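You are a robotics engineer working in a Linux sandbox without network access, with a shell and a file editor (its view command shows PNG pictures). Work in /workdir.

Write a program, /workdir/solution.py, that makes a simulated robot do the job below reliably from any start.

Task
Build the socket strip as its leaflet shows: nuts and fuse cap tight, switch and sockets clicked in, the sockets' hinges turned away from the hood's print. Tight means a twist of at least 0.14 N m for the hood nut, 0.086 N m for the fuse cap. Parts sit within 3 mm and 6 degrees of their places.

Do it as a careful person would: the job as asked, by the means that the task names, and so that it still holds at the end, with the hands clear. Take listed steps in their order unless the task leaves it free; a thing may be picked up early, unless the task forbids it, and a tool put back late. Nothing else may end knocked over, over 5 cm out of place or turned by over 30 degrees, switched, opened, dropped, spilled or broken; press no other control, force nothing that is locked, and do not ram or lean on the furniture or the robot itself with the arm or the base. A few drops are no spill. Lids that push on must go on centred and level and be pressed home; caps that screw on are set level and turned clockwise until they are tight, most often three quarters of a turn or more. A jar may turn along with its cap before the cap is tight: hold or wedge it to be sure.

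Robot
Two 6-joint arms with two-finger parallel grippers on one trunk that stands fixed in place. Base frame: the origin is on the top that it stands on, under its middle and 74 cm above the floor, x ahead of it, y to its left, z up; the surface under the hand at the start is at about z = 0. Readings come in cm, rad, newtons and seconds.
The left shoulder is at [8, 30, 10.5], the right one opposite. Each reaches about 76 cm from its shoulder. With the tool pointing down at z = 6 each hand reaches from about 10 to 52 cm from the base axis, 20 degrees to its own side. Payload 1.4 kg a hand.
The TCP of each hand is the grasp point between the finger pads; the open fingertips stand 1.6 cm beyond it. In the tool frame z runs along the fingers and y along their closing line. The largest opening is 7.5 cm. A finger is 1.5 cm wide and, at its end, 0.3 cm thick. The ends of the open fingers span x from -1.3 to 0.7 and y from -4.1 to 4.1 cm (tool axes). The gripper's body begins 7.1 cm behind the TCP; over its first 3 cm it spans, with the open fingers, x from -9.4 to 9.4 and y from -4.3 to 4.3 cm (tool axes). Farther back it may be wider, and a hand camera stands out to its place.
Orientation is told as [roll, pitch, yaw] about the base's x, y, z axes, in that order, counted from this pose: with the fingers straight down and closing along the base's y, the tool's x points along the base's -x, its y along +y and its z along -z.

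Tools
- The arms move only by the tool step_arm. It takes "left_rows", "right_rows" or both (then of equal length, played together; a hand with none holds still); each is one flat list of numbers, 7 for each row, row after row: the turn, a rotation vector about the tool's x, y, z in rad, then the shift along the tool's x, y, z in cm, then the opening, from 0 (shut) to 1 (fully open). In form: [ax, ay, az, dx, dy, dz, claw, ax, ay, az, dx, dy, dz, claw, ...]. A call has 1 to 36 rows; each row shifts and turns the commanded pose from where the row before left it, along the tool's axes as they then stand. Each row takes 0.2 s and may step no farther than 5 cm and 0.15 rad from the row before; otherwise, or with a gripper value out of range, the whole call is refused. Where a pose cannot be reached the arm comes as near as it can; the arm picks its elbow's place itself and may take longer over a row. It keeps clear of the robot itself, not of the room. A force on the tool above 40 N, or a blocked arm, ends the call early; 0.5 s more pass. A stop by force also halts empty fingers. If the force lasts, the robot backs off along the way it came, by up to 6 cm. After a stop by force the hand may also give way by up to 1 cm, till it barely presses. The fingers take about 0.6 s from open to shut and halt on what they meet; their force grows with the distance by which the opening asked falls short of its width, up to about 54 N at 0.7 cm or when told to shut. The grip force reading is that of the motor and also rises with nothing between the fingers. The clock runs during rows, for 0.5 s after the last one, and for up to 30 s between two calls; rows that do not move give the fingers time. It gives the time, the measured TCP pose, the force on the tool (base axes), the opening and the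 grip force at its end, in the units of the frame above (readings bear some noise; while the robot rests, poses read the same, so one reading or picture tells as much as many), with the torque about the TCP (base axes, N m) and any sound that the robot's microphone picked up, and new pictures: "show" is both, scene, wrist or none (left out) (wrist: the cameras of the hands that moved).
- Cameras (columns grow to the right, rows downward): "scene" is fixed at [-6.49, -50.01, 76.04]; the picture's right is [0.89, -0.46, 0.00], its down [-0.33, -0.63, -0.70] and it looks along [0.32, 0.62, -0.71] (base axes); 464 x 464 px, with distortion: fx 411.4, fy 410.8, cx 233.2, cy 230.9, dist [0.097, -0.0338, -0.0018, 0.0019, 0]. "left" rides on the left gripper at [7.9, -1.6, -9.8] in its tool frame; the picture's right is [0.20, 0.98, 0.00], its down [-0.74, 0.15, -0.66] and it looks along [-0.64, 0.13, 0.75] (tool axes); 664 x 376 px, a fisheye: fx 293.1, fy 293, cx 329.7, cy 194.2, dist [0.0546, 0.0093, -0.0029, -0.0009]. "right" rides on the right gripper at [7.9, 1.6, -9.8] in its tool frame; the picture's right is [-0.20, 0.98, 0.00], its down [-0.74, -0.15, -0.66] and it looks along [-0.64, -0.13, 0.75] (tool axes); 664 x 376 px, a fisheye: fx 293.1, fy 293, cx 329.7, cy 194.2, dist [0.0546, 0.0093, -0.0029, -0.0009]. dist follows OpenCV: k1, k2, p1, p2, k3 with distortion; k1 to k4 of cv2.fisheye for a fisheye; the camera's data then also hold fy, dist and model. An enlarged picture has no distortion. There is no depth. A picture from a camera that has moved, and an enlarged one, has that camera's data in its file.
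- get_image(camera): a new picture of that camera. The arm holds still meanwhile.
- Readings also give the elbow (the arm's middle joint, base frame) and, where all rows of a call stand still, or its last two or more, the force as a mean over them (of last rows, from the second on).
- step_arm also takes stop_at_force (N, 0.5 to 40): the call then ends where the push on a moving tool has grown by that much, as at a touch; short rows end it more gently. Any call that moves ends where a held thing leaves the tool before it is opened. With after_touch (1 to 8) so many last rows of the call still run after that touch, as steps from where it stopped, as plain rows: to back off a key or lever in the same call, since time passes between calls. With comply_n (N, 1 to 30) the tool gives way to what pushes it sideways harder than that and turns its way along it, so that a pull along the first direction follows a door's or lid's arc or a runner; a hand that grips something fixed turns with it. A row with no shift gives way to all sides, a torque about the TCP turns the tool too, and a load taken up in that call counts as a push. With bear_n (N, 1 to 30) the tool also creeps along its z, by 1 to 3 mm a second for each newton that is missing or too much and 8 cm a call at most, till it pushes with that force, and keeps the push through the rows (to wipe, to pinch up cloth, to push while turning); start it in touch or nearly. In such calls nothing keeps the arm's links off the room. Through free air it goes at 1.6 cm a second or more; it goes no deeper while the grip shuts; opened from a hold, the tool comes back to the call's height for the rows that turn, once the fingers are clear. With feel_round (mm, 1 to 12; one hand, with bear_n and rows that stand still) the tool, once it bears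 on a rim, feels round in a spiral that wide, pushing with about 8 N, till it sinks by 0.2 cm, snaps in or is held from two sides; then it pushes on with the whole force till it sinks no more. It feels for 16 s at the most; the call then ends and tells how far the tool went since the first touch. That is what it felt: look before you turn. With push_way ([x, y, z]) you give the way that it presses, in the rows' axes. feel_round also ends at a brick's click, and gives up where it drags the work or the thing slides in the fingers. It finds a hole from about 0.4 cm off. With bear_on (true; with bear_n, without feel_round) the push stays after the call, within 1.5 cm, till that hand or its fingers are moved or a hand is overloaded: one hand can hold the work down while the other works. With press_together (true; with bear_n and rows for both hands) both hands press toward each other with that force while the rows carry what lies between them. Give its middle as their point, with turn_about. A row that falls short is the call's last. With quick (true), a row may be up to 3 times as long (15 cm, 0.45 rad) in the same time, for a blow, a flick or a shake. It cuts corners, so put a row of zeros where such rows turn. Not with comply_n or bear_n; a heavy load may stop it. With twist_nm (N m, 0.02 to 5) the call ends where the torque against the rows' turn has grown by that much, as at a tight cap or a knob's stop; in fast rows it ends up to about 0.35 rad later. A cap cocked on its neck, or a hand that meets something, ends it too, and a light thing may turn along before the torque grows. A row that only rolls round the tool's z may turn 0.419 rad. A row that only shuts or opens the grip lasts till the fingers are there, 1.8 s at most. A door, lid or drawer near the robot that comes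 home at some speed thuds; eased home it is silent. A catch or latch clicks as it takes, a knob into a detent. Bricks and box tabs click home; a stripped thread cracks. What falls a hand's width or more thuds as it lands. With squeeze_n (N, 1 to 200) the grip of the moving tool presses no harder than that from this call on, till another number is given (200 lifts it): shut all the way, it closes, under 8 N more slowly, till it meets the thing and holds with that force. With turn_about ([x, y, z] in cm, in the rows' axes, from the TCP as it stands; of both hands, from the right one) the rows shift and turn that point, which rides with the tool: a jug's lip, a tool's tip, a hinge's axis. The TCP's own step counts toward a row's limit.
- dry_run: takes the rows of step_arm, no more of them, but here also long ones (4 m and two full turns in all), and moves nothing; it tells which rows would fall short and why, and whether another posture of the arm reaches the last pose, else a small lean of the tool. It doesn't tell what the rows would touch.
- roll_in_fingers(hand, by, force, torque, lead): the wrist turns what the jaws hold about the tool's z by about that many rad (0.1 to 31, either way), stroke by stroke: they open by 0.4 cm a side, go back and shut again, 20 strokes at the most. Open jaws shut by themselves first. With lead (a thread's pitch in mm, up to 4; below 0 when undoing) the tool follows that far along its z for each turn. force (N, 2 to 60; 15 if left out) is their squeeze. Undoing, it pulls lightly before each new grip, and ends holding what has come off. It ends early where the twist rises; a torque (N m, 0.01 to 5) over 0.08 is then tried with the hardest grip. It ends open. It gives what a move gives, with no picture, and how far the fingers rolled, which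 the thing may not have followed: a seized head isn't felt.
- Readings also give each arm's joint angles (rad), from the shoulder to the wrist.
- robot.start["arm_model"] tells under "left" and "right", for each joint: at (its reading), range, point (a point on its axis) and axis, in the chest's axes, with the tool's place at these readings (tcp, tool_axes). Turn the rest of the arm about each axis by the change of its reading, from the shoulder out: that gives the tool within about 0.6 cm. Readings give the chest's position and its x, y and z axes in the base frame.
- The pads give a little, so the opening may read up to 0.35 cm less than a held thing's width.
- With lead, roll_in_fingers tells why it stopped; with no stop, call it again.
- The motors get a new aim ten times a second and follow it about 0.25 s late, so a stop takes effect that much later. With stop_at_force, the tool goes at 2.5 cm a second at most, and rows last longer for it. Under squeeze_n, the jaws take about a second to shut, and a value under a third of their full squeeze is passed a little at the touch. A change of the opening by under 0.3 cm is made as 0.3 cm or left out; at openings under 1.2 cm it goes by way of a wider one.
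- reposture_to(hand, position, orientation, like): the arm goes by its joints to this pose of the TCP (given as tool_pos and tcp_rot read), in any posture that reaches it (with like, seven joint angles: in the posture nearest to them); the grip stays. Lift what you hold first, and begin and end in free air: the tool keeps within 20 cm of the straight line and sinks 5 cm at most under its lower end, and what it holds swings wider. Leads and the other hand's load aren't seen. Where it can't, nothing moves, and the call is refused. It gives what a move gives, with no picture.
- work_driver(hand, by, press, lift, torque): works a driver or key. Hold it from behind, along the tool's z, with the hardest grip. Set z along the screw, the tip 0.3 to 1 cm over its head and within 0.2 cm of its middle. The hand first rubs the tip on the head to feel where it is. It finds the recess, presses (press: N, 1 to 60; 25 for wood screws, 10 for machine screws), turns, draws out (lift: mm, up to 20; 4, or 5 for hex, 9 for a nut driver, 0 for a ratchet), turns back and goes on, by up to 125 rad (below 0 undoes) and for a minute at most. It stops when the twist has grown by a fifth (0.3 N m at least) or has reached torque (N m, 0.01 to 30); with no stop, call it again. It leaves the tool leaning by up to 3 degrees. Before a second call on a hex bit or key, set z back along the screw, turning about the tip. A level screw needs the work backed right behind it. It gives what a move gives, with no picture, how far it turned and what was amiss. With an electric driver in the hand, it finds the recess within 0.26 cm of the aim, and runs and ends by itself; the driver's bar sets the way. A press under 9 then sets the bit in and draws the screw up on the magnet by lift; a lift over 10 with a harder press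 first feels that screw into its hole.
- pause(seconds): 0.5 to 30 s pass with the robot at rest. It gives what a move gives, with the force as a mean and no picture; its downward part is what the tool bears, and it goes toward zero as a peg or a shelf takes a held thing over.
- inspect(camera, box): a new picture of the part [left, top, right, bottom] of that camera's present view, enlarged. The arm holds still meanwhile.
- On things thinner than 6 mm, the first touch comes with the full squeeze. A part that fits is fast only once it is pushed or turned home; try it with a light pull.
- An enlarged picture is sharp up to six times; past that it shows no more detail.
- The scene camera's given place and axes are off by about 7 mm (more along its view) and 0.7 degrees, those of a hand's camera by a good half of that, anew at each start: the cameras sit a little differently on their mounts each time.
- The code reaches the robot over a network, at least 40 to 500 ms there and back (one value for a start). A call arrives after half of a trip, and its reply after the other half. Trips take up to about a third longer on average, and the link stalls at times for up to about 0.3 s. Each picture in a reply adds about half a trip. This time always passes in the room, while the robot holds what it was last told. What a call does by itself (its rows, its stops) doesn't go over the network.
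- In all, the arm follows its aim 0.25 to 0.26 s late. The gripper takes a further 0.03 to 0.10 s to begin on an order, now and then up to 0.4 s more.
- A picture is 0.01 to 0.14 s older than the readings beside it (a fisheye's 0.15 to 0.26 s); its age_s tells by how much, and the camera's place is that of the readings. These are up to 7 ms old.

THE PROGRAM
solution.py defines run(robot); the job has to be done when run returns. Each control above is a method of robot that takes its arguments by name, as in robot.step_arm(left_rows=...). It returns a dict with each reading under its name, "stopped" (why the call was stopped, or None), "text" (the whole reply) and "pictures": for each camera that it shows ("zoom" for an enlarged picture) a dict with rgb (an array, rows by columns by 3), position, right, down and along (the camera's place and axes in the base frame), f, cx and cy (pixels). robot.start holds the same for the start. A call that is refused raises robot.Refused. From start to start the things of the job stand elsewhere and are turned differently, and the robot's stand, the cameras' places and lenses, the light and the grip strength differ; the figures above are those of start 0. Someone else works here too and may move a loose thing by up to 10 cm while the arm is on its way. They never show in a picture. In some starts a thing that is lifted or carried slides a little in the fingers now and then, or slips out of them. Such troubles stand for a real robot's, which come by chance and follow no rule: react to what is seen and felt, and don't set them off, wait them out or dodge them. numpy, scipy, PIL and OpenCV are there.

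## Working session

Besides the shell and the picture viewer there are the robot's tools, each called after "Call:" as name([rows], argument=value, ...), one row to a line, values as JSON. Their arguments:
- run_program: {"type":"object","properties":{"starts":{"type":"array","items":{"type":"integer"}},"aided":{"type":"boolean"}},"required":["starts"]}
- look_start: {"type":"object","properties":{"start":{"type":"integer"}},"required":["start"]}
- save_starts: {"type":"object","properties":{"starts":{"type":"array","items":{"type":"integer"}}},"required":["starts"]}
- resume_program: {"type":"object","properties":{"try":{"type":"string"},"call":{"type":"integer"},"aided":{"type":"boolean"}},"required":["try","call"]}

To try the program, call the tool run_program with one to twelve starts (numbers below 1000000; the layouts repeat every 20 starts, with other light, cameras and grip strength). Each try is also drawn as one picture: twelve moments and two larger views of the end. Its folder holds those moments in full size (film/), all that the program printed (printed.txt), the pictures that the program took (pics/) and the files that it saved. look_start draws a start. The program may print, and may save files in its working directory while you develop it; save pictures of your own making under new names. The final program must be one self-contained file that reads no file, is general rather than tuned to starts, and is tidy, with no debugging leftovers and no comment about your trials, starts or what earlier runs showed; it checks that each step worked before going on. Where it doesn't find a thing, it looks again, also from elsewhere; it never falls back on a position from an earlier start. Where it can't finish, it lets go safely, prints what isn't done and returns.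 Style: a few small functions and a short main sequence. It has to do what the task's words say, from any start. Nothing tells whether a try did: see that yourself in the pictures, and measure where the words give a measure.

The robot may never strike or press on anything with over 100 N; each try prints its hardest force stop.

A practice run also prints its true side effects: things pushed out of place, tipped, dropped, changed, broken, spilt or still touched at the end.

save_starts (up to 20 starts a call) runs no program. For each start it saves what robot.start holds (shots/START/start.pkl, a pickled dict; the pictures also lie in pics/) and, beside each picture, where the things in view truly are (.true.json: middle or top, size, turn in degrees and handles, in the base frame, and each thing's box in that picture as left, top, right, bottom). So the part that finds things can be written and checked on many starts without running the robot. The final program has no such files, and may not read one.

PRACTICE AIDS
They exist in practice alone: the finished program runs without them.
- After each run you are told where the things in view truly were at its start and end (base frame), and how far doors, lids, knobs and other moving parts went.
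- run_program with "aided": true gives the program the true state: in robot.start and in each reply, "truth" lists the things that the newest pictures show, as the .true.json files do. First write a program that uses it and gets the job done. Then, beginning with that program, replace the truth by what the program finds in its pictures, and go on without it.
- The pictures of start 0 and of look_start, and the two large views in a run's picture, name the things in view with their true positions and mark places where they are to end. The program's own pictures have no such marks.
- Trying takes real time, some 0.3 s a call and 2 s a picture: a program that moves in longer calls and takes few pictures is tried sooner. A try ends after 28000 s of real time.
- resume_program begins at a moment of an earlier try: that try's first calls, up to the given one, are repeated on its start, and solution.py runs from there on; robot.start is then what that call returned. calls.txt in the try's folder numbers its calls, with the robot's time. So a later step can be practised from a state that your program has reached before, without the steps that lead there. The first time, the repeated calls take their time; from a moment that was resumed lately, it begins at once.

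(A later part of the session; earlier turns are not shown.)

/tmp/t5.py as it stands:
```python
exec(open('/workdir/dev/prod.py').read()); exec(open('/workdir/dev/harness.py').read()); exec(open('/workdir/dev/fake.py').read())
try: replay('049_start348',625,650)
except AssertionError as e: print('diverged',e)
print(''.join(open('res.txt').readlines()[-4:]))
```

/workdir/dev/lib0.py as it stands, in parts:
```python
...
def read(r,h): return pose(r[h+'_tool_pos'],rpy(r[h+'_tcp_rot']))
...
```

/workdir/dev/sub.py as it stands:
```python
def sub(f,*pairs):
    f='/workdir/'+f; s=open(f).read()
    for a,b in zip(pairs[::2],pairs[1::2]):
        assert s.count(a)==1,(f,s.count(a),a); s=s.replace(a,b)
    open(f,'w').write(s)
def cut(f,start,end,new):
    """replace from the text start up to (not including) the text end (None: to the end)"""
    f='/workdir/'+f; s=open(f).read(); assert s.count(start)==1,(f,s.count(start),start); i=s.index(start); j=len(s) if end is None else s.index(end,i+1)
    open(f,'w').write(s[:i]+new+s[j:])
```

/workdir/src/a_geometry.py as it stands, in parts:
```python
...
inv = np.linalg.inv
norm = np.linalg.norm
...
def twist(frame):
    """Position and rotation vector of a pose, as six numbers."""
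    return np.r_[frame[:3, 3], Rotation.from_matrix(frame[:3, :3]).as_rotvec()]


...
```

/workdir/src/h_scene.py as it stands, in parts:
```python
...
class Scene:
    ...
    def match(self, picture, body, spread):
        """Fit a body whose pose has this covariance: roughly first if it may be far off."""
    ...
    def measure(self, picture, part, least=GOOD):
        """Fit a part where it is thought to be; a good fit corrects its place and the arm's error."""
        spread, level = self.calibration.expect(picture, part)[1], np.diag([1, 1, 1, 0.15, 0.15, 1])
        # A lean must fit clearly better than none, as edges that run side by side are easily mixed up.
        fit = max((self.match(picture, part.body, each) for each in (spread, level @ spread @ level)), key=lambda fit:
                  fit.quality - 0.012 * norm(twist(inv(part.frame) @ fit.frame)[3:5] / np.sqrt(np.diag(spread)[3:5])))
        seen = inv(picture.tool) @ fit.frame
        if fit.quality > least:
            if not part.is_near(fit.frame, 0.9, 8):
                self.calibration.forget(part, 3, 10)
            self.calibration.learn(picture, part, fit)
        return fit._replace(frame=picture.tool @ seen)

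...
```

```bash
cd /workdir; export OMP_NUM_THREADS=1; python3 - <<'E'
exec(open('/workdir/dev/sub.py').read())
sub('src/h_scene.py','''        # A lean must fit clearly better than none, as edges that run side by side are easily mixed up.
        fit = max((self.match(picture, part.body, each) for each in (spread, level @ spread @ level)), key=lambda fit:
                  fit.quality - 0.012 * norm(twist(inv(part.frame) @ fit.frame)[3:5] / np.sqrt(np.diag(spread)[3:5])))
''','''        fits = [self.match(picture, part.body, each) for each in (spread, level @ spread @ level)]
        # A lean or a jump must fit clearly better than none, as edges that run side by side are easily mixed up.
        offs = np.array([twist(inv(part.frame) @ fit.frame) for fit in fits])
        doubts = 0.012 * norm(offs[:, 3:5] / np.sqrt(np.diag(spread)[3:5]), axis=1) + 0.02 * np.maximum(abs(offs[:, 0]) - 1, 0)
        fit = fits[np.argmax([fit.quality for fit in fits] - doubts)]
''')
E
python3 dev/build.py log; timeout 500 python3 /tmp/t5.py; tail -12 /tmp/rp/049_start348/trace.txt; cat dev/build.py
```

```text
unused: ['_', 'run'] lines 2123 longest 130
diverged (644, 'dry_run', 'step_arm')
[637 1534s]     peck -2 +9 +59 F0
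[638 1538s]     peck -5 +0 +9 F0
[639 1538s]   sight (-9 -36 +52|-1.6 -0.3 -0.0) base [ 0.2 -0.1] w 4.31
[643 1545s]   seating (-6 -28 +51|-1.0 -0.3 +0.1) base [-0.1 -0. ]

[639]   fit strip q=0.21 n=219 d=[ 0.    0.34 -0.43] [0.6 0.4 0.1]
[639]   fit strip q=0.17 n=221 d=[ 0.07  0.35 -0.51] [ 0.1 -0.   0.2]
[639]   fit socket q=0.49 n=482 d=[-0.   -0.05  0.04] [-0.9  0.1 -0.1]
[639] RES   sight (-9 -36 +52|-1.6 -0.3 -0.0) base [ 0.2 -0.1] w 4.31
[640] step_arm {'left_rows': 1} t 1541.5 [33.86, 25.53, 6.17] F [0.6, 0.2, -0.6] w 4.31 
[641] step_arm {'left_rows': 1} t 1543.0 [33.85, 25.53, 6.17] F [0.4, 0.1, 0.2] w 5.11 
[642] step_arm {'left_rows': 7} t 1545.2 [33.69, 25.5, 7.56] F [-0.6, 0.4, -2.3] w 5.11 
[643]   fit strip q=0.22 n=233 d=[-0.07  0.01 -0.26] [ 1.   0.  -0.3]
[643]   fit strip q=0.26 n=233 d=[ 5.48 -0.02 -0.31] [ 0.  -0.  -0.2]
[643]   fit socket q=0.54 n=567 d=[-0.06 -0.28  0.41] [-1.  -0.3  0.1]
[643]   fit socket q=0.54 n=564 d=[-0.06 -0.28 -0.09] [-1.  -0.3  0.1]
[643] RES   seating (-6 -28 +51|-1.0 -0.3 +0.1) base [-0.1 -0. ]
# python3 dev/build.py [clean|log]: writes solution.py
import glob,sys,ast,builtins,symtable
parts=[open(f).read().strip('\n') for f in sorted(glob.glob('/workdir/src/[a-z]_*.py'))]
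text='\n\n\n'.join(parts)+'\n'
top=symtable.symtable(text,'s','exec'); known={s.get_name() for s in top.get_symbols() if s.is_assigned() or s.is_imported() or s.is_namespace()}|set(dir(builtins)); used=set()
def walk(t):
    for s in t.get_symbols():
        if s.is_referenced() and (s.is_global() or t is top):
            used.add(s.get_name())
            if s.get_name() not in known: print('UNDEFINED',s.get_name(),'in',t.get_name())
    for c in t.get_children(): walk(c)
walk(top); print('unused:',sorted(known-used-set(dir(builtins))),'lines',text.count('\n'),'longest',max(map(len,text.split('\n'))))
mode=sys.argv[1] if sys.argv[1:] else ''
if mode=='clean': open('/workdir/solution.py','w').write(text)
if mode=='log':
    prod=open('/workdir/dev/prod.py').read(); draw=prod[prod.index('np.set_print'):prod.index('def truth')]
    open('/workdir/solution.py','w').write(text+'\n\n'+draw+open('/workdir/dev/harness.py').read())
```

```bash
cd /workdir; cat src/a_geometry.py src/e_arm.py src/i_motion.py
```

```text
import contextlib
import functools
import itertools
from collections import namedtuple

import cv2
import numpy as np
from scipy.spatial import ConvexHull
from scipy.spatial.transform import Rotation

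# ---------------------------------------------------------------- geometry

inv = np.linalg.inv
norm = np.linalg.norm


def pose(position=(0, 0, 0), turn=(0, 0, 0)):
    """A 4 x 4 pose from a position and a rotation vector or matrix."""
    out, turn = np.eye(4), np.asarray(turn, float)
    out[:3, :3] = turn if turn.ndim == 2 else cv2.Rodrigues(turn)[0]
    out[:3, 3] = position
    return out


def shift(x=0.0, y=0.0, z=0.0):
    return pose((x, y, z))


def spin(x=0.0, y=0.0, z=0.0):
    """A turn whose rotation vector is given in degrees."""
    return pose(turn=np.radians([x, y, z]))


def twist(frame):
    """Position and rotation vector of a pose, as six numbers."""
    return np.r_[frame[:3, 3], Rotation.from_matrix(frame[:3, :3]).as_rotvec()]


def apply(frame, points):
    return np.asarray(points, float) @ frame[:3, :3].T + frame[:3, 3]


def heading(frame):
    return np.degrees(np.arctan2(frame[1, 0], frame[0, 0]))


def wrap(degrees):
    return (degrees + 180) % 360 - 180
# ---------------------------------------------------------------- arms

JOINTS = [0, 1, 3, 4, 5, 6]
DOWN = spin(y=180)
WIDEST = 7.5
POLE = np.outer(range(0, 40, 3), (0, 0, 1))
DRAG = np.array([0.0045, 0.012, 0.0085, 0.006, 0.005, 0.005])  # rad by which friction keeps each joint behind
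STIFFNESS = np.array([80, 80, 80, 10, 10, 10]) * 100  # N cm per rad


class Failure(Exception):
    """A step did not work."""


def pointing(position, yaw=0.0, tilt=0.0):
    """A tool pose with the fingers down, facing yaw, and tilted forward by tilt."""
    return shift(*position) @ spin(z=yaw) @ spin(y=-tilt) @ DOWN


def trunk_gap(tool, width):
    """About how far the hand, taken as a few balls, stays from the trunk."""
    finger = [(-0.6, -0.3, -0.9, 1), (0.3, 2.2, -5.4, -0.2), (-6.2, 0.6, -4.6, 1.3)]
    balls = np.array([(-6.8, 0, -11.3, 3.8), (9.1, 0, -9.9, 2),
                      *((x, side * (width / 2 + y), z, radius) for x, y, z, radius in finger for side in (-1, 1))])
    return (TRUNK.distance(apply(tool, balls[:, :3])) - balls[:, 3]).min()


class Chain:
    """The kinematics of one arm: a swivel, three joints in an upright plane, and a wrist that leans and rolls."""

    def __init__(self, start, hand):
        model, chest = start["arm_model"][hand], np.array(start["chest position"])
        self.zero, self.points, self.axes = (np.array(model[key])[JOINTS] for key in ("at", "point", "axis"))
        self.points = self.points + chest
        self.axes /= norm(self.axes, axis=1, keepdims=True)
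        self.low, self.high = np.array(model["range"])[JOINTS].T
        self.home = pose(model["tcp"] + chest, Rotation.from_matrix(np.transpose(model["tool_axes"])).as_matrix())
        self.foot = self.points[0] * [1, 1, 0]
        lean, roll = apply(inv(self.home), self.points[4:])
        self.wrist = np.r_[roll[:2], lean[2]]
        self.links = norm(np.diff([*self.points[1:4], apply(self.home, self.wrist)], axis=0), axis=1)
        self.shoulder = complex(self.points[1, 2], norm((self.points[1] - self.foot)[:2]))
        self.signs = np.sign(self.axes[range(6), [2, 1, 1, 1, 0, 2]])
        self.datum = self.zero - self.signs * self.bends(self.home)

    def posture(self, angles):
        """The tool's pose, the joints' axes and a point on each."""
        turn, offset, axes, points = np.eye(3), np.zeros(3), np.zeros((6, 3)), np.zeros((6, 3))
        for i, angle in enumerate(angles - self.zero):
            axes[i], points[i] = turn @ self.axes[i], turn @ self.points[i] + offset
            turn = turn @ cv2.Rodrigues(self.axes[i] * angle)[0]
            offset = points[i] - turn @ self.points[i]
        return pose(offset, turn) @ self.home, axes, points

    def motion(self, angles):
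        """The tool's pose and how each joint shifts and turns it."""
        frame, axes, points = self.posture(angles)
        return frame, np.vstack([np.cross(axes, frame[:3, 3] - points).T, axes.T])

    def spine(self, angles):
        """Points along the middle of the arm, from its foot to its wrist."""
        frame, _, points = self.posture(angles)
        joints = [self.foot + [0, 0, 3], *points[1:4], apply(frame, self.wrist)]
        return np.vstack([np.linspace(a, b, 9) for a, b in zip(joints, joints[1:])])

    def tool(self, angles):
        return self.posture(angles)[0]

    def bends(self, frame):
        """The angles between the links that put the tool at the frame; not numbers if it is too far."""
        x, y, z = apply(frame, self.wrist) - self.foot
        swivel = np.arctan2(y, x)
        turn = pose(turn=(0, 0, -swivel)) @ frame @ DOWN
        pitch, lean, roll = np.arctan2(turn[0, 2], turn[2, 2]), -np.arcsin(turn[1, 2]), np.arctan2(*turn[1, :2])
        upper, fore, hand = self.links
        span = complex(z, np.hypot(x, y)) + hand * np.exp(1j * pitch) - self.shoulder
        cosine = (abs(span) ** 2 - upper ** 2 - fore ** 2) / (2 * upper * fore)
        elbow = np.arccos(cosine) if abs(cosine) < 0.98 else np.nan
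        rise = np.angle(span) - np.angle(upper + fore * np.exp(1j * elbow))
        return np.array([swivel, rise, elbow, pitch - rise - elbow, lean, roll])

    def solve(self, frame):
        return self.datum + self.signs * self.bends(frame)

    def polish(self, frame, angles):
        """Bring angles that nearly give the frame right onto it."""
        now, rates = self.motion(angles)
        miss = np.r_[frame[:3, 3] - now[:3, 3], cv2.Rodrigues(frame[:3, :3] @ now[:3, :3].T)[0].ravel()]
        return angles + np.linalg.solve(rates, miss)


class Arm:
    """One arm with its camera. Its error, six joint offsets and a shift, is found by looking."""

    def __init__(self, robot, hand):
        self.robot, self.hand, self.chain = robot, hand, Chain(robot.start, hand)
        self.lens = robot.start["pictures"][hand]
        self.error, self.opening, self.load, self.grip = np.zeros(9), WIDEST, None, None
        self.partner, self.snaps = None, 0
        self.astray = True  # whether the robot's aim for it may differ from the one that is noted here
        self.snags = []  # the postures in which it has been blocked
        self.note(robot.start)
        self.aim, self.command = self.read, self.tool
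        axes = Rotation.from_matrix(np.transpose([self.lens[key] for key in ("right", "down", "along")]))
        self.mount = inv(self.tool) @ pose(self.lens["position"], axes.as_matrix())

    def note(self, reply):
        self.reply = reply
        turn = Rotation.from_euler("xyz", self.reading("tcp_rot")).as_matrix()
        frame = pose(self.reading("tool_pos"), turn) @ DOWN
        self.read = self.chain.polish(frame, np.array(self.reading("joint angles"))[JOINTS])
        self.astray |= self.is_cramped(frame)

    def is_cramped(self, frame):
        """Whether the hand would be so near the trunk that the robot may bend its way."""
        return trunk_gap(frame, self.width) < 2

    def reading(self, name):
        return self.reply[f"{self.hand}_{name}"]

    def tool_at(self, angles):
        """Where the tool truly is at these readings."""
        return shift(*self.error[6:]) @ self.chain.tool(angles + self.error[:6])

    @property
    def tool(self):
        return self.tool_at(self.read)

    @property
    def width(self):
        return self.reading("gripper_width")

    @property
    def spine(self):
        return self.chain.spine(self.read)

    def solve(self, frame):
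        """The readings at which the tool is truly at the frame."""
        frame = shift(*-self.error[6:]) @ frame
        angles = self.chain.solve(frame)
        if np.isnan(angles).any():
            raise Failure(f"the {self.hand} arm is too short")
        return self.chain.polish(frame, angles) - self.error[:6]

    def room(self, frame):
        """By how many rad the joints stay within their limits with the tool at the frame."""
        angles = self.chain.solve(shift(*-self.error[6:]) @ frame) - self.error[:6]
        room = np.minimum(angles - self.chain.low, self.chain.high - angles).min()
        return -1.0 if np.isnan(room) else room

    def rows(self, route, pace=1.0):
        """Rows, rounded as the robot takes them, through a list of joint angles, and the pose that they command."""
        rows, begin, command = [], self.aim, self.command
        for goal in np.clip(route, self.chain.low + 0.003, self.chain.high - 0.003):
            for count in itertools.count(max(1, int(np.abs(goal - begin).max() / 0.2 / pace))):
                frames = [self.chain.tool(angles) for angles in np.linspace(begin, goal, count + 1)]
                steps = [twist(inv(a) @ b) for a, b in zip(frames, frames[1:])]
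                if max(max(norm(step[:3]) / 4.8, norm(step[3:]) / 0.148) for step in steps) < pace:
                    break
            for frame in frames[1:]:
                step = twist(inv(command) @ frame)
                way, turn = step[:3].round(2), step[3:].round(4)
                rows.append([*turn, *way, self.opening / WIDEST])
                command = command @ pose(way, turn)
            begin = goal
        return np.array(rows), command

    def allows(self, route):
        """Whether the robot can follow the route without meeting itself, by its readings and as it truly stands."""
        route = [*route, route[-1] + self.error[:6]]
        rows = next(rows for rows, _ in (self.rows(route, pace) for pace in (1, 2, 4)) if len(rows) <= 36)
        return "fall short" not in self.robot.dry_run(**{self.hand + "_rows": rows.ravel().tolist()})["text"]

    def reset_aim(self):
        """Tell the arm to stay where it is, so that its aim is known again."""
        self.aim, self.command, self.astray = self.read, self.chain.tool(self.read), False
        try:
            self.note(self.robot.reposture_to(hand=self.hand, position=self.reading("tool_pos"),
                                              orientation=self.reading("tcp_rot")))
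        except self.robot.Refused:
            self.astray = True

    def play(self, route, pace=1.0, **options):
        """Follow the route; returns whether it ran to its end."""
        rows, self.command = self.rows(route, pace)
        self.aim = np.clip(route[-1], self.chain.low + 0.003, self.chain.high - 0.003)
        for first in range(0, len(rows), 36):
            self.note(self.robot.step_arm(**{self.hand + "_rows": rows[first:first + 36].ravel().tolist()}, **options))
            self.snaps += "heard: snap" in self.reply["text"]
            if self.reply["stopped"] or "out of reach" in self.reply["text"]:
                if "blocked" in self.reply["text"] or "out of reach" in self.reply["text"]:
                    self.snags.append(self.read)
                self.partner.note(self.reply)
                self.partner.reset_aim()
                self.reset_aim()
                return False
        return True

    def picture(self, point, radius):
        """An enlarged picture of what lies within the radius round a point."""
        seen = apply(inv(self.tool @ self.mount), point)
        lens = self.lens
        matrix = np.array([[lens["f"], 0, lens["cx"]], [0, lens["fy"], lens["cy"]], [0, 0, 1]])
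        middle = cv2.fisheye.projectPoints(seen[None, None], np.zeros(3), np.zeros(3), matrix, np.array(lens["dist"]))[0]
        half = np.clip(lens["f"] * np.arctan(radius / norm(seen)), 56, 230) * np.array([1, 0.5])
        middle = np.clip(middle.ravel(), half, lens["rgb"].shape[1::-1] - half)
        reply = self.robot.inspect(camera=self.hand, box=np.r_[middle - half, middle + half].astype(int).tolist())
        return HandPicture(self, reply["pictures"]["zoom"])


class HandPicture(Picture):
    """A picture from a hand's camera, whose place follows the arm's calibration."""

    def __init__(self, arm, data):
        super().__init__(data, None)
        self.arm, self.read, self.width = arm, arm.read, round(arm.width, 1)
        self.update()
        hidden = np.zeros(self.rgb.shape[:2], np.uint8)
        loads = [apply(arm.grip, arm.load.shape.points)] if arm.load else []
        for points in [solid.points for solid in hand_shape(self.width).solids[:5]] + loads:
            cv2.fillConvexPoly(hidden, cv2.convexHull(self.pixels(apply(self.tool, points)).astype(np.int32)), 1)
        hand = apply(arm.partner.tool, [(0, 0, -3), (-5, 0, -9), (6, 0, -9)])
        for point in [*arm.spine, *arm.partner.spine, *hand, *POLE]:
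            depth = apply(inv(self.frame), point)[2]
            if depth > 10:
                cv2.circle(hidden, self.pixels(point).astype(int).tolist(), int(4.5 * self.f / depth), 1, -1)
        self.free = 1 - cv2.dilate(hidden, np.ones((15, 15)))

    def tones(self):
        """The picture's tones, balanced by the mat, which fills most of what lies below the camera."""
        pixels = np.mgrid[:self.size[0]:8, :self.size[1]:8].reshape(2, -1).T
        rays = self.rays(pixels)
        below = (self.free[pixels[:, 1], pixels[:, 0]] > 0) & (rays[:, 2] < -0.6 * norm(rays, axis=1))
        colours = self.rgb[pixels[below, 1], pixels[below, 0]]
        off = (tones(colours) - tones(MAT))[:, :2]
        for width in (0.15, 0.08, 0.04):
            near = norm(off, axis=1) < max(width, np.percentile(norm(off, axis=1), 10))
            off -= np.median(off[near], axis=0)
        return tones(cv2.blur(self.rgb, (3, 3)) * (MAT / np.median(colours[near], axis=0)))

    def update(self):
        self.tool = self.arm.tool_at(self.read)
        self.frame = self.tool @ self.arm.mount
        self.fingers = Body(finger_shape(self.width), self.tool, blind=True)
# ---------------------------------------------------------------- moving

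CRUISE = 7.5  # the height at which fingertips and loads cross the table
ROOM = 0.04  # rad that joints keep from their limits


def lowest(arm, frame):
    """The height of the lowest point of the hand and its load with the tool at the frame."""
    points = hand_shape(round(arm.opening, 1)).points
    if arm.load:
        points = np.vstack([points, apply(arm.grip, arm.load.shape.points)])
    return apply(frame, points)[:, 2].min()


def lifted(arm, frame, rise):
    """The frame moved up, and a little away from the trunk where that is near."""
    frame, turns = shift(z=rise) @ frame, np.radians(range(0, 360, 30))
    if not arm.is_cramped(frame):
        return frame
    return max((shift(*0.3 * rise * np.array([np.cos(turn), np.sin(turn)])) @ frame for turn in turns),
               key=lambda aside: trunk_gap(aside, arm.width))


def raised(arm, frame, height=CRUISE):
    """The frame lifted till all is above the height, and leaned outward as far as the joints need it."""
    x, y, _ = frame[:3, 3] - arm.chain.foot
    axis = np.array([y, -x, 0]) / np.hypot(x, y)
    for inward, lean in itertools.product((0, 3, 6), np.radians(np.arange(0, 50, 2))):
        leaned = pose(frame[:3, 3] + inward * np.cross(axis, [0, 0, 1]), pose(turn=axis * lean)[:3, :3] @ frame[:3, :3])
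        leaned = lifted(arm, leaned, max(height - lowest(arm, leaned), 0))
        if arm.room(leaned) > ROOM / 2:
            return leaned
    raise Failure("the arm cannot rise there")


def straight(arm, start, end, step=2.5):
    """Joint angles along the straight way between two frames."""
    way = twist(inv(start) @ end)
    count = 1 + int(max(norm(way[:3]) / step, norm(way[3:]) / 0.14))
    frames = [start @ pose(*np.split(way * share / count, 2)) for share in range(1, count)]
    return [*(arm.solve(frame) for frame in frames if arm.room(frame) > -1), arm.solve(end)]


def leading(arm, route):
    """The route with its end pushed on by as much as friction keeps the joints back."""
    before = [arm.read, *route][-2]
    return [*route[:-1], route[-1] + DRAG * np.tanh((route[-1] - before) / 0.003)]


def upright_way(arm, frame):
    """Joint angles from the frame straight up, as far as the joints allow, and on to the height for crossing."""
    top = raised(arm, frame)
    rungs = [lifted(arm, frame, z) for z in np.arange(0, min(top[2, 3] - frame[2, 3], 4.6), 1.5)]
    rungs = [frame, *itertools.takewhile(lambda rung: arm.room(rung) > 0, rungs[1:])]
    return [*map(arm.solve, rungs), *straight(arm, rungs[-1], top)]


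def way_to(arm, frame):
    """The route up, across the table and down to the frame."""
    up, down = upright_way(arm, arm.tool), upright_way(arm, frame)[::-1]
    between = np.linspace(up[-1], down[0], 2 + int(np.abs(up[-1] - down[0]).max() / 0.4))[1:-1]
    return [*up[1:], *(arm.solve(raised(arm, arm.tool_at(angles), CRUISE - 0.5)) for angles in between), *down]


def travel(arm, frame):
    """Go up, across and down to the frame, and come to rest there."""
    for goal in [raised(arm, frame), frame] if arm.astray else [frame]:
        route = leading(arm, way_to(arm, goal))
        if not arm.play([*route, *[route[-1]] * 3]):
            raise Failure("the arm was stopped on its way")
        if arm.astray and not arm.is_cramped(arm.tool):
            arm.reset_aim()


def move(arm, frame, step=2.5, **options):
    return arm.play(leading(arm, straight(arm, arm.tool, frame, step)), **options)


def shaking(route, first, last, shoulder=1.0):
    """The route with a shake on it that frees the joints from friction; its size goes from first to last."""
    sizes = np.linspace(first, last, len(route)) * (-1) ** np.arange(len(route))
    return [*(np.array(route) + sizes[:, None] * DRAG * [1, shoulder, -1, 1, 1, 1]), route[-1]]


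def settle(arm, frame, tolerance=0.08, tries=3):
    """Bring the tool right to the frame."""
    goal = aim = arm.solve(frame)
    for _ in range(tries):
        miss = twist(inv(frame) @ arm.tool)
        if norm(miss[:2]) < tolerance and abs(miss[2]) < 2 * tolerance and norm(miss[3:]) < 0.01:
            break
        arm.play(shaking([aim] * 8, 1.8, 0.6))
        aim = aim + 0.5 * (goal - arm.read)


def ease_up(arm, height):
    """Rise straight up with the joints kept free, so that the hand does not swerve."""
    rungs = [shift(z=z) @ arm.tool for z in np.linspace(0, height, 2 + int(abs(height) / 0.35))[1:]]
    route = [arm.solve(rung) for rung in itertools.takewhile(lambda rung: arm.room(rung) > -0.02, rungs)]
    arm.play(shaking(route or [arm.read], 1.2, 1.2))


def pushing(arm, angles, force):
    """The aim that makes the soft joints push the tool down with the force while they stand at the angles."""
    return angles - force * arm.chain.motion(angles + arm.error[:6])[1][2] / STIFFNESS


def press(arm, force):
    """Push straight down with the force, and let up again."""
    arm.play([pushing(arm, arm.read, share * force) for share in (0.2, 0.4, 0.6, 0.8, 1, 1, 1)])
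    arm.play([pushing(arm, arm.read, share * force) for share in (0.6, 0.3, 0)])


def set_fingers(arm, opening, **options):
    arm.opening = opening
    arm.play([arm.aim], **options)


def get_clear(arm):
    """Raise the hand, with nothing in its fingers but its load."""
    if not arm.load and not arm.opening:
        set_fingers(arm, min(arm.width + 0.8, WIDEST))
    if lowest(arm, arm.tool) < 6:
        ease_up(arm, min(6.5 - lowest(arm, arm.tool), 3))
        travel(arm, raised(arm, arm.tool))


def park(arm):
    """Fold the arm up, out of the other's way."""
    side = np.sign(arm.chain.foot[1])
    spot = pointing(arm.chain.foot + [21, 5 * side, 21], 13 * side, 30)
    if norm((arm.tool - spot)[:3, 3]) > 4:
        travel(arm, spot)
```

```bash
cd /workdir; cat src/f_parts.py src/j_plan.py
```

```text
# ---------------------------------------------------------------- the parts and where they are


class Part:
    """A part of the kit. It is at frame; seat is its place on the strip, and it looks the same each symmetry degrees."""

    def __init__(self, kind, shape, symmetry, seat=None, name=None):
        self.kind, self.name, self.shape, self.symmetry, self.seat = kind, name or kind, shape, symmetry, seat
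        self.low, self.high = shape.points.min(0), shape.points.max(0)
        self.centre, self.radius = (self.low + self.high) / 2, norm(shape.points[:, :2], axis=1).max()
        self.is_long = self.radius > 4
        self.frame = None
        self.held_to_fit = False  # whether it was last taken in a grip that can seat it
        self.entered, self.missed = False, False  # whether it has been left in its seat, and has not been seen there
        self.fallen = False  # whether it may lie any way up

    @property
    def body(self):
        return Body(self.shape, self.frame)

    @property
    def middle(self):
        return apply(self.frame, self.centre)

    @property
    def is_tipped(self):
        return self.frame[2, 2] < 0.8

    def ends(self, frame):
        return apply(frame, [(x, 0, self.high[2] / 2) for x in (self.low[0], self.high[0])])

    def is_near(self, frame, distance, degrees):
        turn, period = heading(inv(self.frame) @ frame), self.symmetry or 1
        return norm((frame - self.frame)[:2, 3]) < distance and abs((turn + period / 2) % period - period / 2) < degrees

    def fallen_frames(self, frame):
        """The ways in which the part may have come to lie where it would stand at the frame."""
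        if self.is_long:
            yaws, rests = range(0, self.symmetry, 180), [spin(x=roll) for roll in (0, 15, -15, 90, -90)]
        else:
            tipped = spin(y=67 if self.kind == "socket" else 87)
            yaws, rests = range(0, 360, 30), [shift(), *(tipped @ spin(z=side) for side in range(0, self.symmetry or 1, 90))]
        for rest in rests:
            (x, y, _), low = apply(rest, self.centre), apply(rest, [*self.shape.points, (0, 0, 0)])[:, 2].min()
            yield from (frame @ shift(*self.centre[:2]) @ spin(z=yaw) @ shift(-x, -y, -low) @ rest for yaw in yaws)

    def lie(self, frame, eye):
        """Take a fallen part to be at the frame; if that is nearly on the table, its distance from the eye is corrected."""
        heights, ray = apply(frame, self.shape.points)[:, 2], apply(frame, self.centre) - eye
        self.fallen = np.abs(heights - self.shape.points[:, 2]).max() > 0.5
        self.frame = shift(*-ray / ray[2] * heights.min() * (heights.min() < 0.6)) @ frame if self.fallen else flat(frame)


def kit():
    """The parts in the order in which the leaflet puts them on the base."""
    bars = [Part("bar", bar_shape(colour), 180, shift(4.2, y, 0.3), f"{name} bar") for name, (y, colour) in LANES.items()]
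    return [*bars,
            Part("gland", gland_shape(), 360, shift(-15, 0, 0.3)),
            Part("block", block_shape(), 180, shift(SWITCH_X, 0, 0.3)),
            Part("hood", hood_shape(), 360, shift(z=0.3)),
            *(Part("nut", nut_shape(), 0, shift(x, 0, 4.1)) for x in STUDS),
            Part("fuse", fuse_shape(), 0, shift(TUBE, 0, 2.4)),
            Part("cap", cap_shape(), 0, shift(TUBE, 0, 4.27)),
            Part("switch", switch_shape(), 360, shift(SWITCH_X, 0, 2.32)),
            *(Part("socket", socket_shape(), 360, shift(x, 0, 1.77)) for x in SOCKET_XS)]


def flat(frame):
    return shift(*frame[:2, 3]) @ spin(z=heading(frame))


class Calibration:
    """A Kalman filter over the arms' errors and the places of the parts that lie on the table."""

    def __init__(self, arms, parts):
        self.arms = arms
        self.rows = {arm: slice(9 * i, 9 * i + 9) for i, arm in enumerate(arms)}
        self.rows.update({part: slice(18 + 3 * i, 21 + 3 * i) for i, part in enumerate(parts)})
        self.spread = np.zeros((18 + 3 * len(parts),) * 2)
        self.last = {arm: arm.read for arm in arms}
        for arm in arms:
            # With the hand at rest straight ahead, an arm's offsets turn the tool but hardly shift it.
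            causes = np.eye(9)
            causes[6:, :6] = -arm.chain.motion(arm.chain.solve(pointing(arm.chain.foot + [33.5, 0, 12])))[1][:3]
            causes *= [0.01, 0.02, 0.025, 0.06, 0.03, 0.04, 0.3, 0.2, 0.25]
            self.spread[self.rows[arm], self.rows[arm]] = causes @ causes.T
        for part in parts:
            self.forget(part)

    def forget(self, part, distance=1.0, degrees=8.0):
        rows = self.rows[part]
        self.spread[rows], self.spread[:, rows] = 0, 0
        self.spread[rows, rows] = np.diag(np.square([distance, distance, np.radians(degrees)]))

    def doubt(self, arm):
        """By how many rad an arm's hand may be turned from where it is thought to be."""
        rates = np.c_[arm.chain.motion(arm.read)[1][3:], np.zeros((3, 3))]
        return np.sqrt(np.trace(rates @ self.spread[self.rows[arm], self.rows[arm]] @ rates.T) / 2)

    def expect(self, picture, part):
        """How the part's pose as seen changes with the filter's numbers, and that pose's covariance."""
        arm = picture.arm
        own = self.rows[arm].start + np.arange(6)
        self.spread[own, own] += 0.003 ** 2 * np.minimum(norm(picture.read - self.last[arm]), 1)
        self.last[arm] = picture.read
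        motion = arm.chain.motion(picture.read + arm.error[:6])[1]
        shifts = motion[:3] + np.cross(motion[3:].T, part.frame[:3, 3] - picture.tool[:3, 3]).T
        back = part.frame[:3, :3].T
        rates = np.zeros((6, len(self.spread)))
        rates[:, self.rows[arm]] = -np.block([[back @ shifts, back], [back @ motion[3:], np.zeros((3, 3))]])
        rates[[0, 1, 5], self.rows[part]] = np.eye(3)
        length, width, _ = part.high - part.low
        ray = np.r_[apply(inv(part.frame), picture.eye) * 0.05 / width, 0, 0, 0]
        flaws = np.outer(ray, ray) + leeway(0.06, 0.2 + 3 / np.array([width, length, length]))
        return rates, rates @ self.spread @ rates.T + flaws

    def learn(self, picture, part, fit):
        rates, spread = self.expect(picture, part)
        gain = self.spread @ rates.T @ inv(spread)
        change = gain @ twist(inv(part.frame) @ fit.frame)
        self.spread -= gain @ (spread - inv(fit.info)) @ gain.T
        for thing, rows in self.rows.items():
            if thing in self.arms:
                thing.error = thing.error + change[rows]
            elif thing.frame is not None:
                thing.frame = thing.frame @ pose([*change[rows][:2], 0], [0, 0, change[rows][2]])
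        picture.update()


def find_fingers(picture):
    """Correct the place of a hand's camera by where the fingers show in its picture."""
    fits = []
    for depth in np.linspace(-1.5, 1.5, 7):
        fingers = Body(picture.fingers.shape, shift(*depth * picture.frame[:3, 2]) @ picture.tool)
        frame = slide(picture, fingers, [], 1.3)
        fits.append(refine(picture, fingers._replace(frame=frame), [], frame, leeway(0.6, 0.3), (20, 12, 6, 3)))
    if best(fits).quality > GOOD:
        picture.arm.mount = inv(best(fits).frame) @ picture.frame
    return best(fits).quality > GOOD
# ---------------------------------------------------------------- choosing an arm and a grip

# In a part's frame: where the fingertips go, which way the tool faces, and the part's width between the fingers.
Hold = namedtuple("Hold", "tips yaw width")
HOLDS = {
    "bar": [Hold((0, 0, 0.3), yaw, 0.6) for yaw in (0, 180)],
    "gland": [Hold((-2.05, 0, 0.52), 0, 2.77), Hold((-1.68, 0, 0.45), 180, 2.77)],
    "block": [Hold((0, 0, 0.85), yaw, 1.8 if yaw % 180 else 3.8) for yaw in range(0, 360, 90)],
    "hood": [Hold((0, 0, 1.6), yaw, 6) for yaw in (0, 180)],
    "nut": [Hold((0, 0, 0.3), yaw, 2.14) for yaw in range(0, 360, 20)],
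    "fuse": [Hold((0, 0, 2.1), yaw, 0.6) for yaw in range(0, 360, 30)],
    "cap": [Hold((0, 0, 0.6), yaw, 1.94) for yaw in range(0, 360, 30)],
    "switch": [Hold((0, 0, 1.35), yaw, 3.3) for yaw in (0, 180)],
    "socket": [Hold((0, 0, 3.07), yaw, 4.35) for yaw in (90, 270)],
}
TILTS, LEANS = (0, 10, 20, 30, 40, -10, -20, -30, -38), (0, 8, -8, 16, -16)
STEEP = (47, 54, -47, -54)  # the tilts that stand a tipped part up again
Grip = namedtuple("Grip", "cost arm hold tilt lean gape goal", defaults=[0, 0, None, None])


def tool_for(hold, tilt=0, lean=0):
    """The tool's pose in the part's frame, tilted about the fingers' closing line and leaned to a side."""
    rise = np.abs(np.sin(np.radians([tilt, lean]))) @ [0.5, hold.width / 3 * (hold.tips[2] < 1)]
    return shift(z=rise) @ pointing(hold.tips, hold.yaw, tilt) @ spin(x=lean) @ shift(z=-FINGERTIP)


def holding(part, grip):
    """The tool's pose once the fingers are shut. Only a bar is narrow enough to follow their lean."""
    return tool_for(grip.hold, grip.tilt, 0 if part.kind == "bar" else grip.lean)


def clearance(scene, part, tool, width):
    """The gap, up to 1 cm, between the hand and everything but the part."""
    hand = hand_shape(round(width, 1))
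    gap = min(1, 3 * apply(tool, hand.points)[:, 2].min())
    for other in scene.obstacles(but=part):
        if other.shape.gap(apply(inv(other.frame), tool[None, :3, 3]), 17) < 17:
            gap = other.shape.gap(apply(inv(other.frame) @ tool, hand.wire), gap)
            gap = hand.gap(apply(inv(tool) @ other.frame, other.shape.points), gap)
    return gap


def risk(scene, arm, part, tool, width, rise=2.5):
    """How undesirable it is to have the hand there and rise from there: infinite if it cannot be."""
    room, above = arm.room(tool), arm.room(shift(z=rise) @ tool)
    gap = clearance(scene, part, tool, width) if room > ROOM / 2 and above > -2 * ROOM else -1
    if gap < -0.4:
        return np.inf
    angles = arm.solve(tool)
    snags = sum(np.exp(-norm(angles - snag) ** 2 / 0.15) for snag in arm.snags)
    cramped = max(2.5 - min(trunk_gap(tool, width), trunk_gap(arm.chain.tool(angles), width)), 0)
    stretched = 0.15 / max(min(room, above), 0.01)
    return stretched + 10 * (1 - gap) ** 3 + 20 * snags + (2 * cramped ** 2 if cramped < 4 else np.inf)


def ranked(grips):
    return sorted((grip for grip in grips if grip.cost < np.inf), key=lambda grip: grip.cost)


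def leaning(grips):
    """The grips with each lean that leaves both fingers on the part."""
    return [grip._replace(cost=grip.cost + (lean / 5) ** 2, lean=lean) for grip in grips for lean in LEANS
            if abs(lean) * grip.hold.width < 50]


def taking(scene, part, start, grips, most=8):
    """The best of the grips that can be had with the part at the start; among others the fingers open less."""
    found = []
    for grip in ranked(grips):
        if len(found) >= most and grip.cost > found[most - 1].cost:
            break
        for spare, extra in ((1.4, 0), (0.7, 2)):
            gape = min(grip.hold.width + spare, WIDEST)
            cost = risk(scene, grip.arm, part, start @ tool_for(grip.hold, grip.tilt, grip.lean), gape, 1.8)
            found = ranked([*found, grip._replace(cost=grip.cost + cost + extra, gape=gape)])
            if cost < 3:
                break
    return found[:most]


def leaving(scene, part, grip, goals):
    """The grip with the best of the goals for it to leave the part at."""
    costs = [risk(scene, grip.arm, part, goal @ holding(part, grip), grip.hold.width + 0.3) for goal in goals]
    return grip._replace(cost=grip.cost + min(costs), goal=goals[np.argmin(costs)])


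def seating_grips(scene, part):
    """The grips with which the part can be brought to the mouth of its seat: upright, unless the part is round."""
    mouth = shift(z=FITS[part.kind].entry) @ scene.strip.frame @ part.seat
    goals = [mouth @ spin(z=turn) for turn in range(0, 360, part.symmetry or 30)]
    holds, grips, tilts = HOLDS[part.kind], [], STEEP if part is scene.fuse and part.is_tipped else TILTS[:3]
    for arm, tilt in itertools.product(scene.arms, [0] if part.symmetry else tilts):
        if part.symmetry:
            grips += [leaving(scene, part, Grip(0, arm, hold), goals) for hold in holds]
        elif part.kind == "fuse" or can_turn(arm, apply(mouth, (0, 0, 0.5))):
            grip = leaving(scene, part, Grip((tilt / 8) ** 2, arm, holds[0], tilt), goals)
            grips += [grip._replace(hold=hold, goal=grip.goal @ spin(z=-hold.yaw)) for hold in holds]
    return ranked(grips)


def can_turn(arm, point):
    """Whether the hand can stand upright at a point and turn there."""
    return sum(arm.room(pointing(point, yaw)) > 0.01 for yaw in range(0, 360, 10)) > 12


def free_places(scene, part):
    """Poses on the open table between the arms and the strip where the part would have room."""
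    x, y = scene.strip.frame[:2, 3]
    spots = itertools.product(np.arange(17, x + 13, 2.0), np.arange(y - 28, y + 28, 2.0))
    places = [shift(*spot) @ spin(z=turn) for spot in spots for turn in range(0, 360, 30)]
    outline = part.shape.points * [1, 1, 0] if part.is_long else disc(part.radius, [0], MAT, sides=8).points
    outline = np.vstack([outline * share + [0, 0, 0.2] for share in (0, 0.3, 0.6, 1)])[::1 + len(outline) // 20]
    points = np.array([apply(place, outline) for place in places])
    room = np.full(len(places), 2.5)
    for other in scene.obstacles(but=part):
        local = apply(inv(other.frame), points)
        outside = np.maximum(other.low - local, local - other.high)[..., :2]
        room = np.minimum(room, norm(np.maximum(outside, 0), axis=2).min(1))
    return [place for place, gap in zip(places, room) if gap >= max(np.sort(room)[-200], 1)]


def freedom(arm, tool):
    """A quick measure, up to 0.3, of the room that the joints and the trunk leave the hand."""
    room = min(arm.room(tool), 0.3)
    return min(room, trunk_gap(tool, 4) / 10) if room > 0 and tool[0, 3] < 30 else room


def relay_holds(part):
    """On the open table a part is held lower than for its seat: a socket by its flange, a tipped part by its middle."""
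    if part.is_tipped:
        holds = [Hold(part.centre, yaw, (part.high - part.low)[0 if yaw % 180 else 1]) for yaw in range(0, 360, 90)]
        return [hold for hold in holds if hold.width < WIDEST]
    if part.kind == "socket":
        return [Hold((0, 0, 1.6), yaw, 5) for yaw in (90, 270)]
    return [hold._replace(tips=(*hold.tips[:2], max(hold.tips[2] - 0.4, 0.3))) for hold in HOLDS[part.kind]]


def relay_grips(scene, part, seating):
    """Grips that bring the part to a free place from which a seating grip can take it."""
    tilts, drop = (TILTS + STEEP, shift(z=0.7)) if part.is_tipped else (TILTS, shift())
    grips = [Grip((tilt / 15) ** 2, arm, hold, tilt) for arm in scene.arms for hold in relay_holds(part) for tilt in tilts]
    seating = [grip for grip in seating if grip.cost < seating[0].cost + 2][:None if part.symmetry else 1]
    places, found = free_places(scene, part), []
    ease = [max(freedom(grip.arm, place @ tool_for(grip.hold, grip.tilt)) for grip in seating) for place in places]
    for grip in taking(scene, part, part.frame, leaning(grips), 24):
        turn = spin(z=0 if part.symmetry else -grip.hold.yaw)  # a round part is taken again from the same side
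        tool = turn @ holding(part, grip)
        merit = [min(room, freedom(grip.arm, place @ tool)) - 0.002 * norm((place - part.frame)[:2, 3])
                 for place, room in zip(places, ease)]
        goals = [places[index] for index in np.argsort(merit)[-12:]]
        goals = [goal for goal in goals if any(then.cost < seating[0].cost + 3 for then in taking(scene, part, goal, seating, 1))]
        found += [leaving(scene, part, grip, [drop @ goal @ turn for goal in goals])] if goals else []
    return ranked(found)


def load_gap(arm, angles):
    """How far the load stays from the middle of the robot's pole and arms."""
    if not arm.load:
        return np.inf
    robot = np.vstack([arm.chain.spine(angles)[:24], arm.partner.spine, POLE])
    local = apply(inv(arm.tool_at(angles) @ arm.grip), robot)
    return norm(local - np.clip(local, arm.load.low, arm.load.high), axis=1).min()


def can_reach(arm, tool, opening):
    """Whether the arm and its load can get to a pose without meeting the robot, which judges by the fingers as they are."""
    park(arm.partner)
    with contextlib.suppress(Failure):
        if not arm.load and trunk_gap(tool, WIDEST) < 3 and abs(arm.opening - opening) > 0.3:
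            get_clear(arm)
            set_fingers(arm, opening)
        route = way_to(arm, tool)
        return all(load_gap(arm, angles) >= min(load_gap(arm, arm.read) - 0.5, 8) for angles in route) and arm.allows(route)


def grip_options(scene, part):
    """Grips for a part, the best first, and whether they can seat it; if not, they have a free place as their goal."""
    seating = seating_grips(scene, part)
    direct = taking(scene, part, part.frame, leaning(seating) if part.kind == "bar" else seating)
    easy = [grip for grip in direct if grip.cost < seating[0].cost + 6]
    yield from ((grip, True) for grip in easy)
    options = [(grip.cost, grip, True) for grip in direct[len(easy):]]
    if seating and part is not scene.fuse:
        options += [(grip.cost + seating[0].cost + 3, grip, False) for grip in relay_grips(scene, part, seating)]
    yield from (option[1:] for option in sorted(options, key=lambda option: option[0]))


def choose_grip(scene, part):
    for grip, direct in grip_options(scene, part):
        if can_reach(grip.arm, part.frame @ tool_for(grip.hold, grip.tilt, grip.lean), grip.gape):
            return grip, direct
    raise Failure(f"no hand can take the {part.name}")


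def choose_place(scene, arm, wish):
    """A free place for the load: the wished one, unless the hand has no room there as it has come to hold the load."""
    part, held = arm.load, inv(arm.grip)
    places = sorted(free_places(scene, part), key=lambda place: -freedom(arm, place @ held))[:30]
    options = [(risk(scene, arm, part, place @ held, arm.width + 0.3) - 2 * (place is wish), place)
               for place in [wish, *places] if place is not None]
    for cost, place in sorted(options, key=lambda option: option[0])[:12]:
        if cost < np.inf and can_reach(arm, shift(z=1) @ place @ held, arm.opening):
            return place
    raise Failure(f"there is no room to put the {part.name} down")
```

```bash
cd /workdir; export OMP_NUM_THREADS=1; python3 dev/mock.py 3 2>&1 | tail -3; python3 dev/build.py log; cp solution.py dev/old/solution050.py; cp -r src dev/old/src050
```

```text
1223.3999999999994 {'step': 456, 'inspect': 91, 'dry': 32}
unused: ['_', 'run'] lines 2123 longest 130
```

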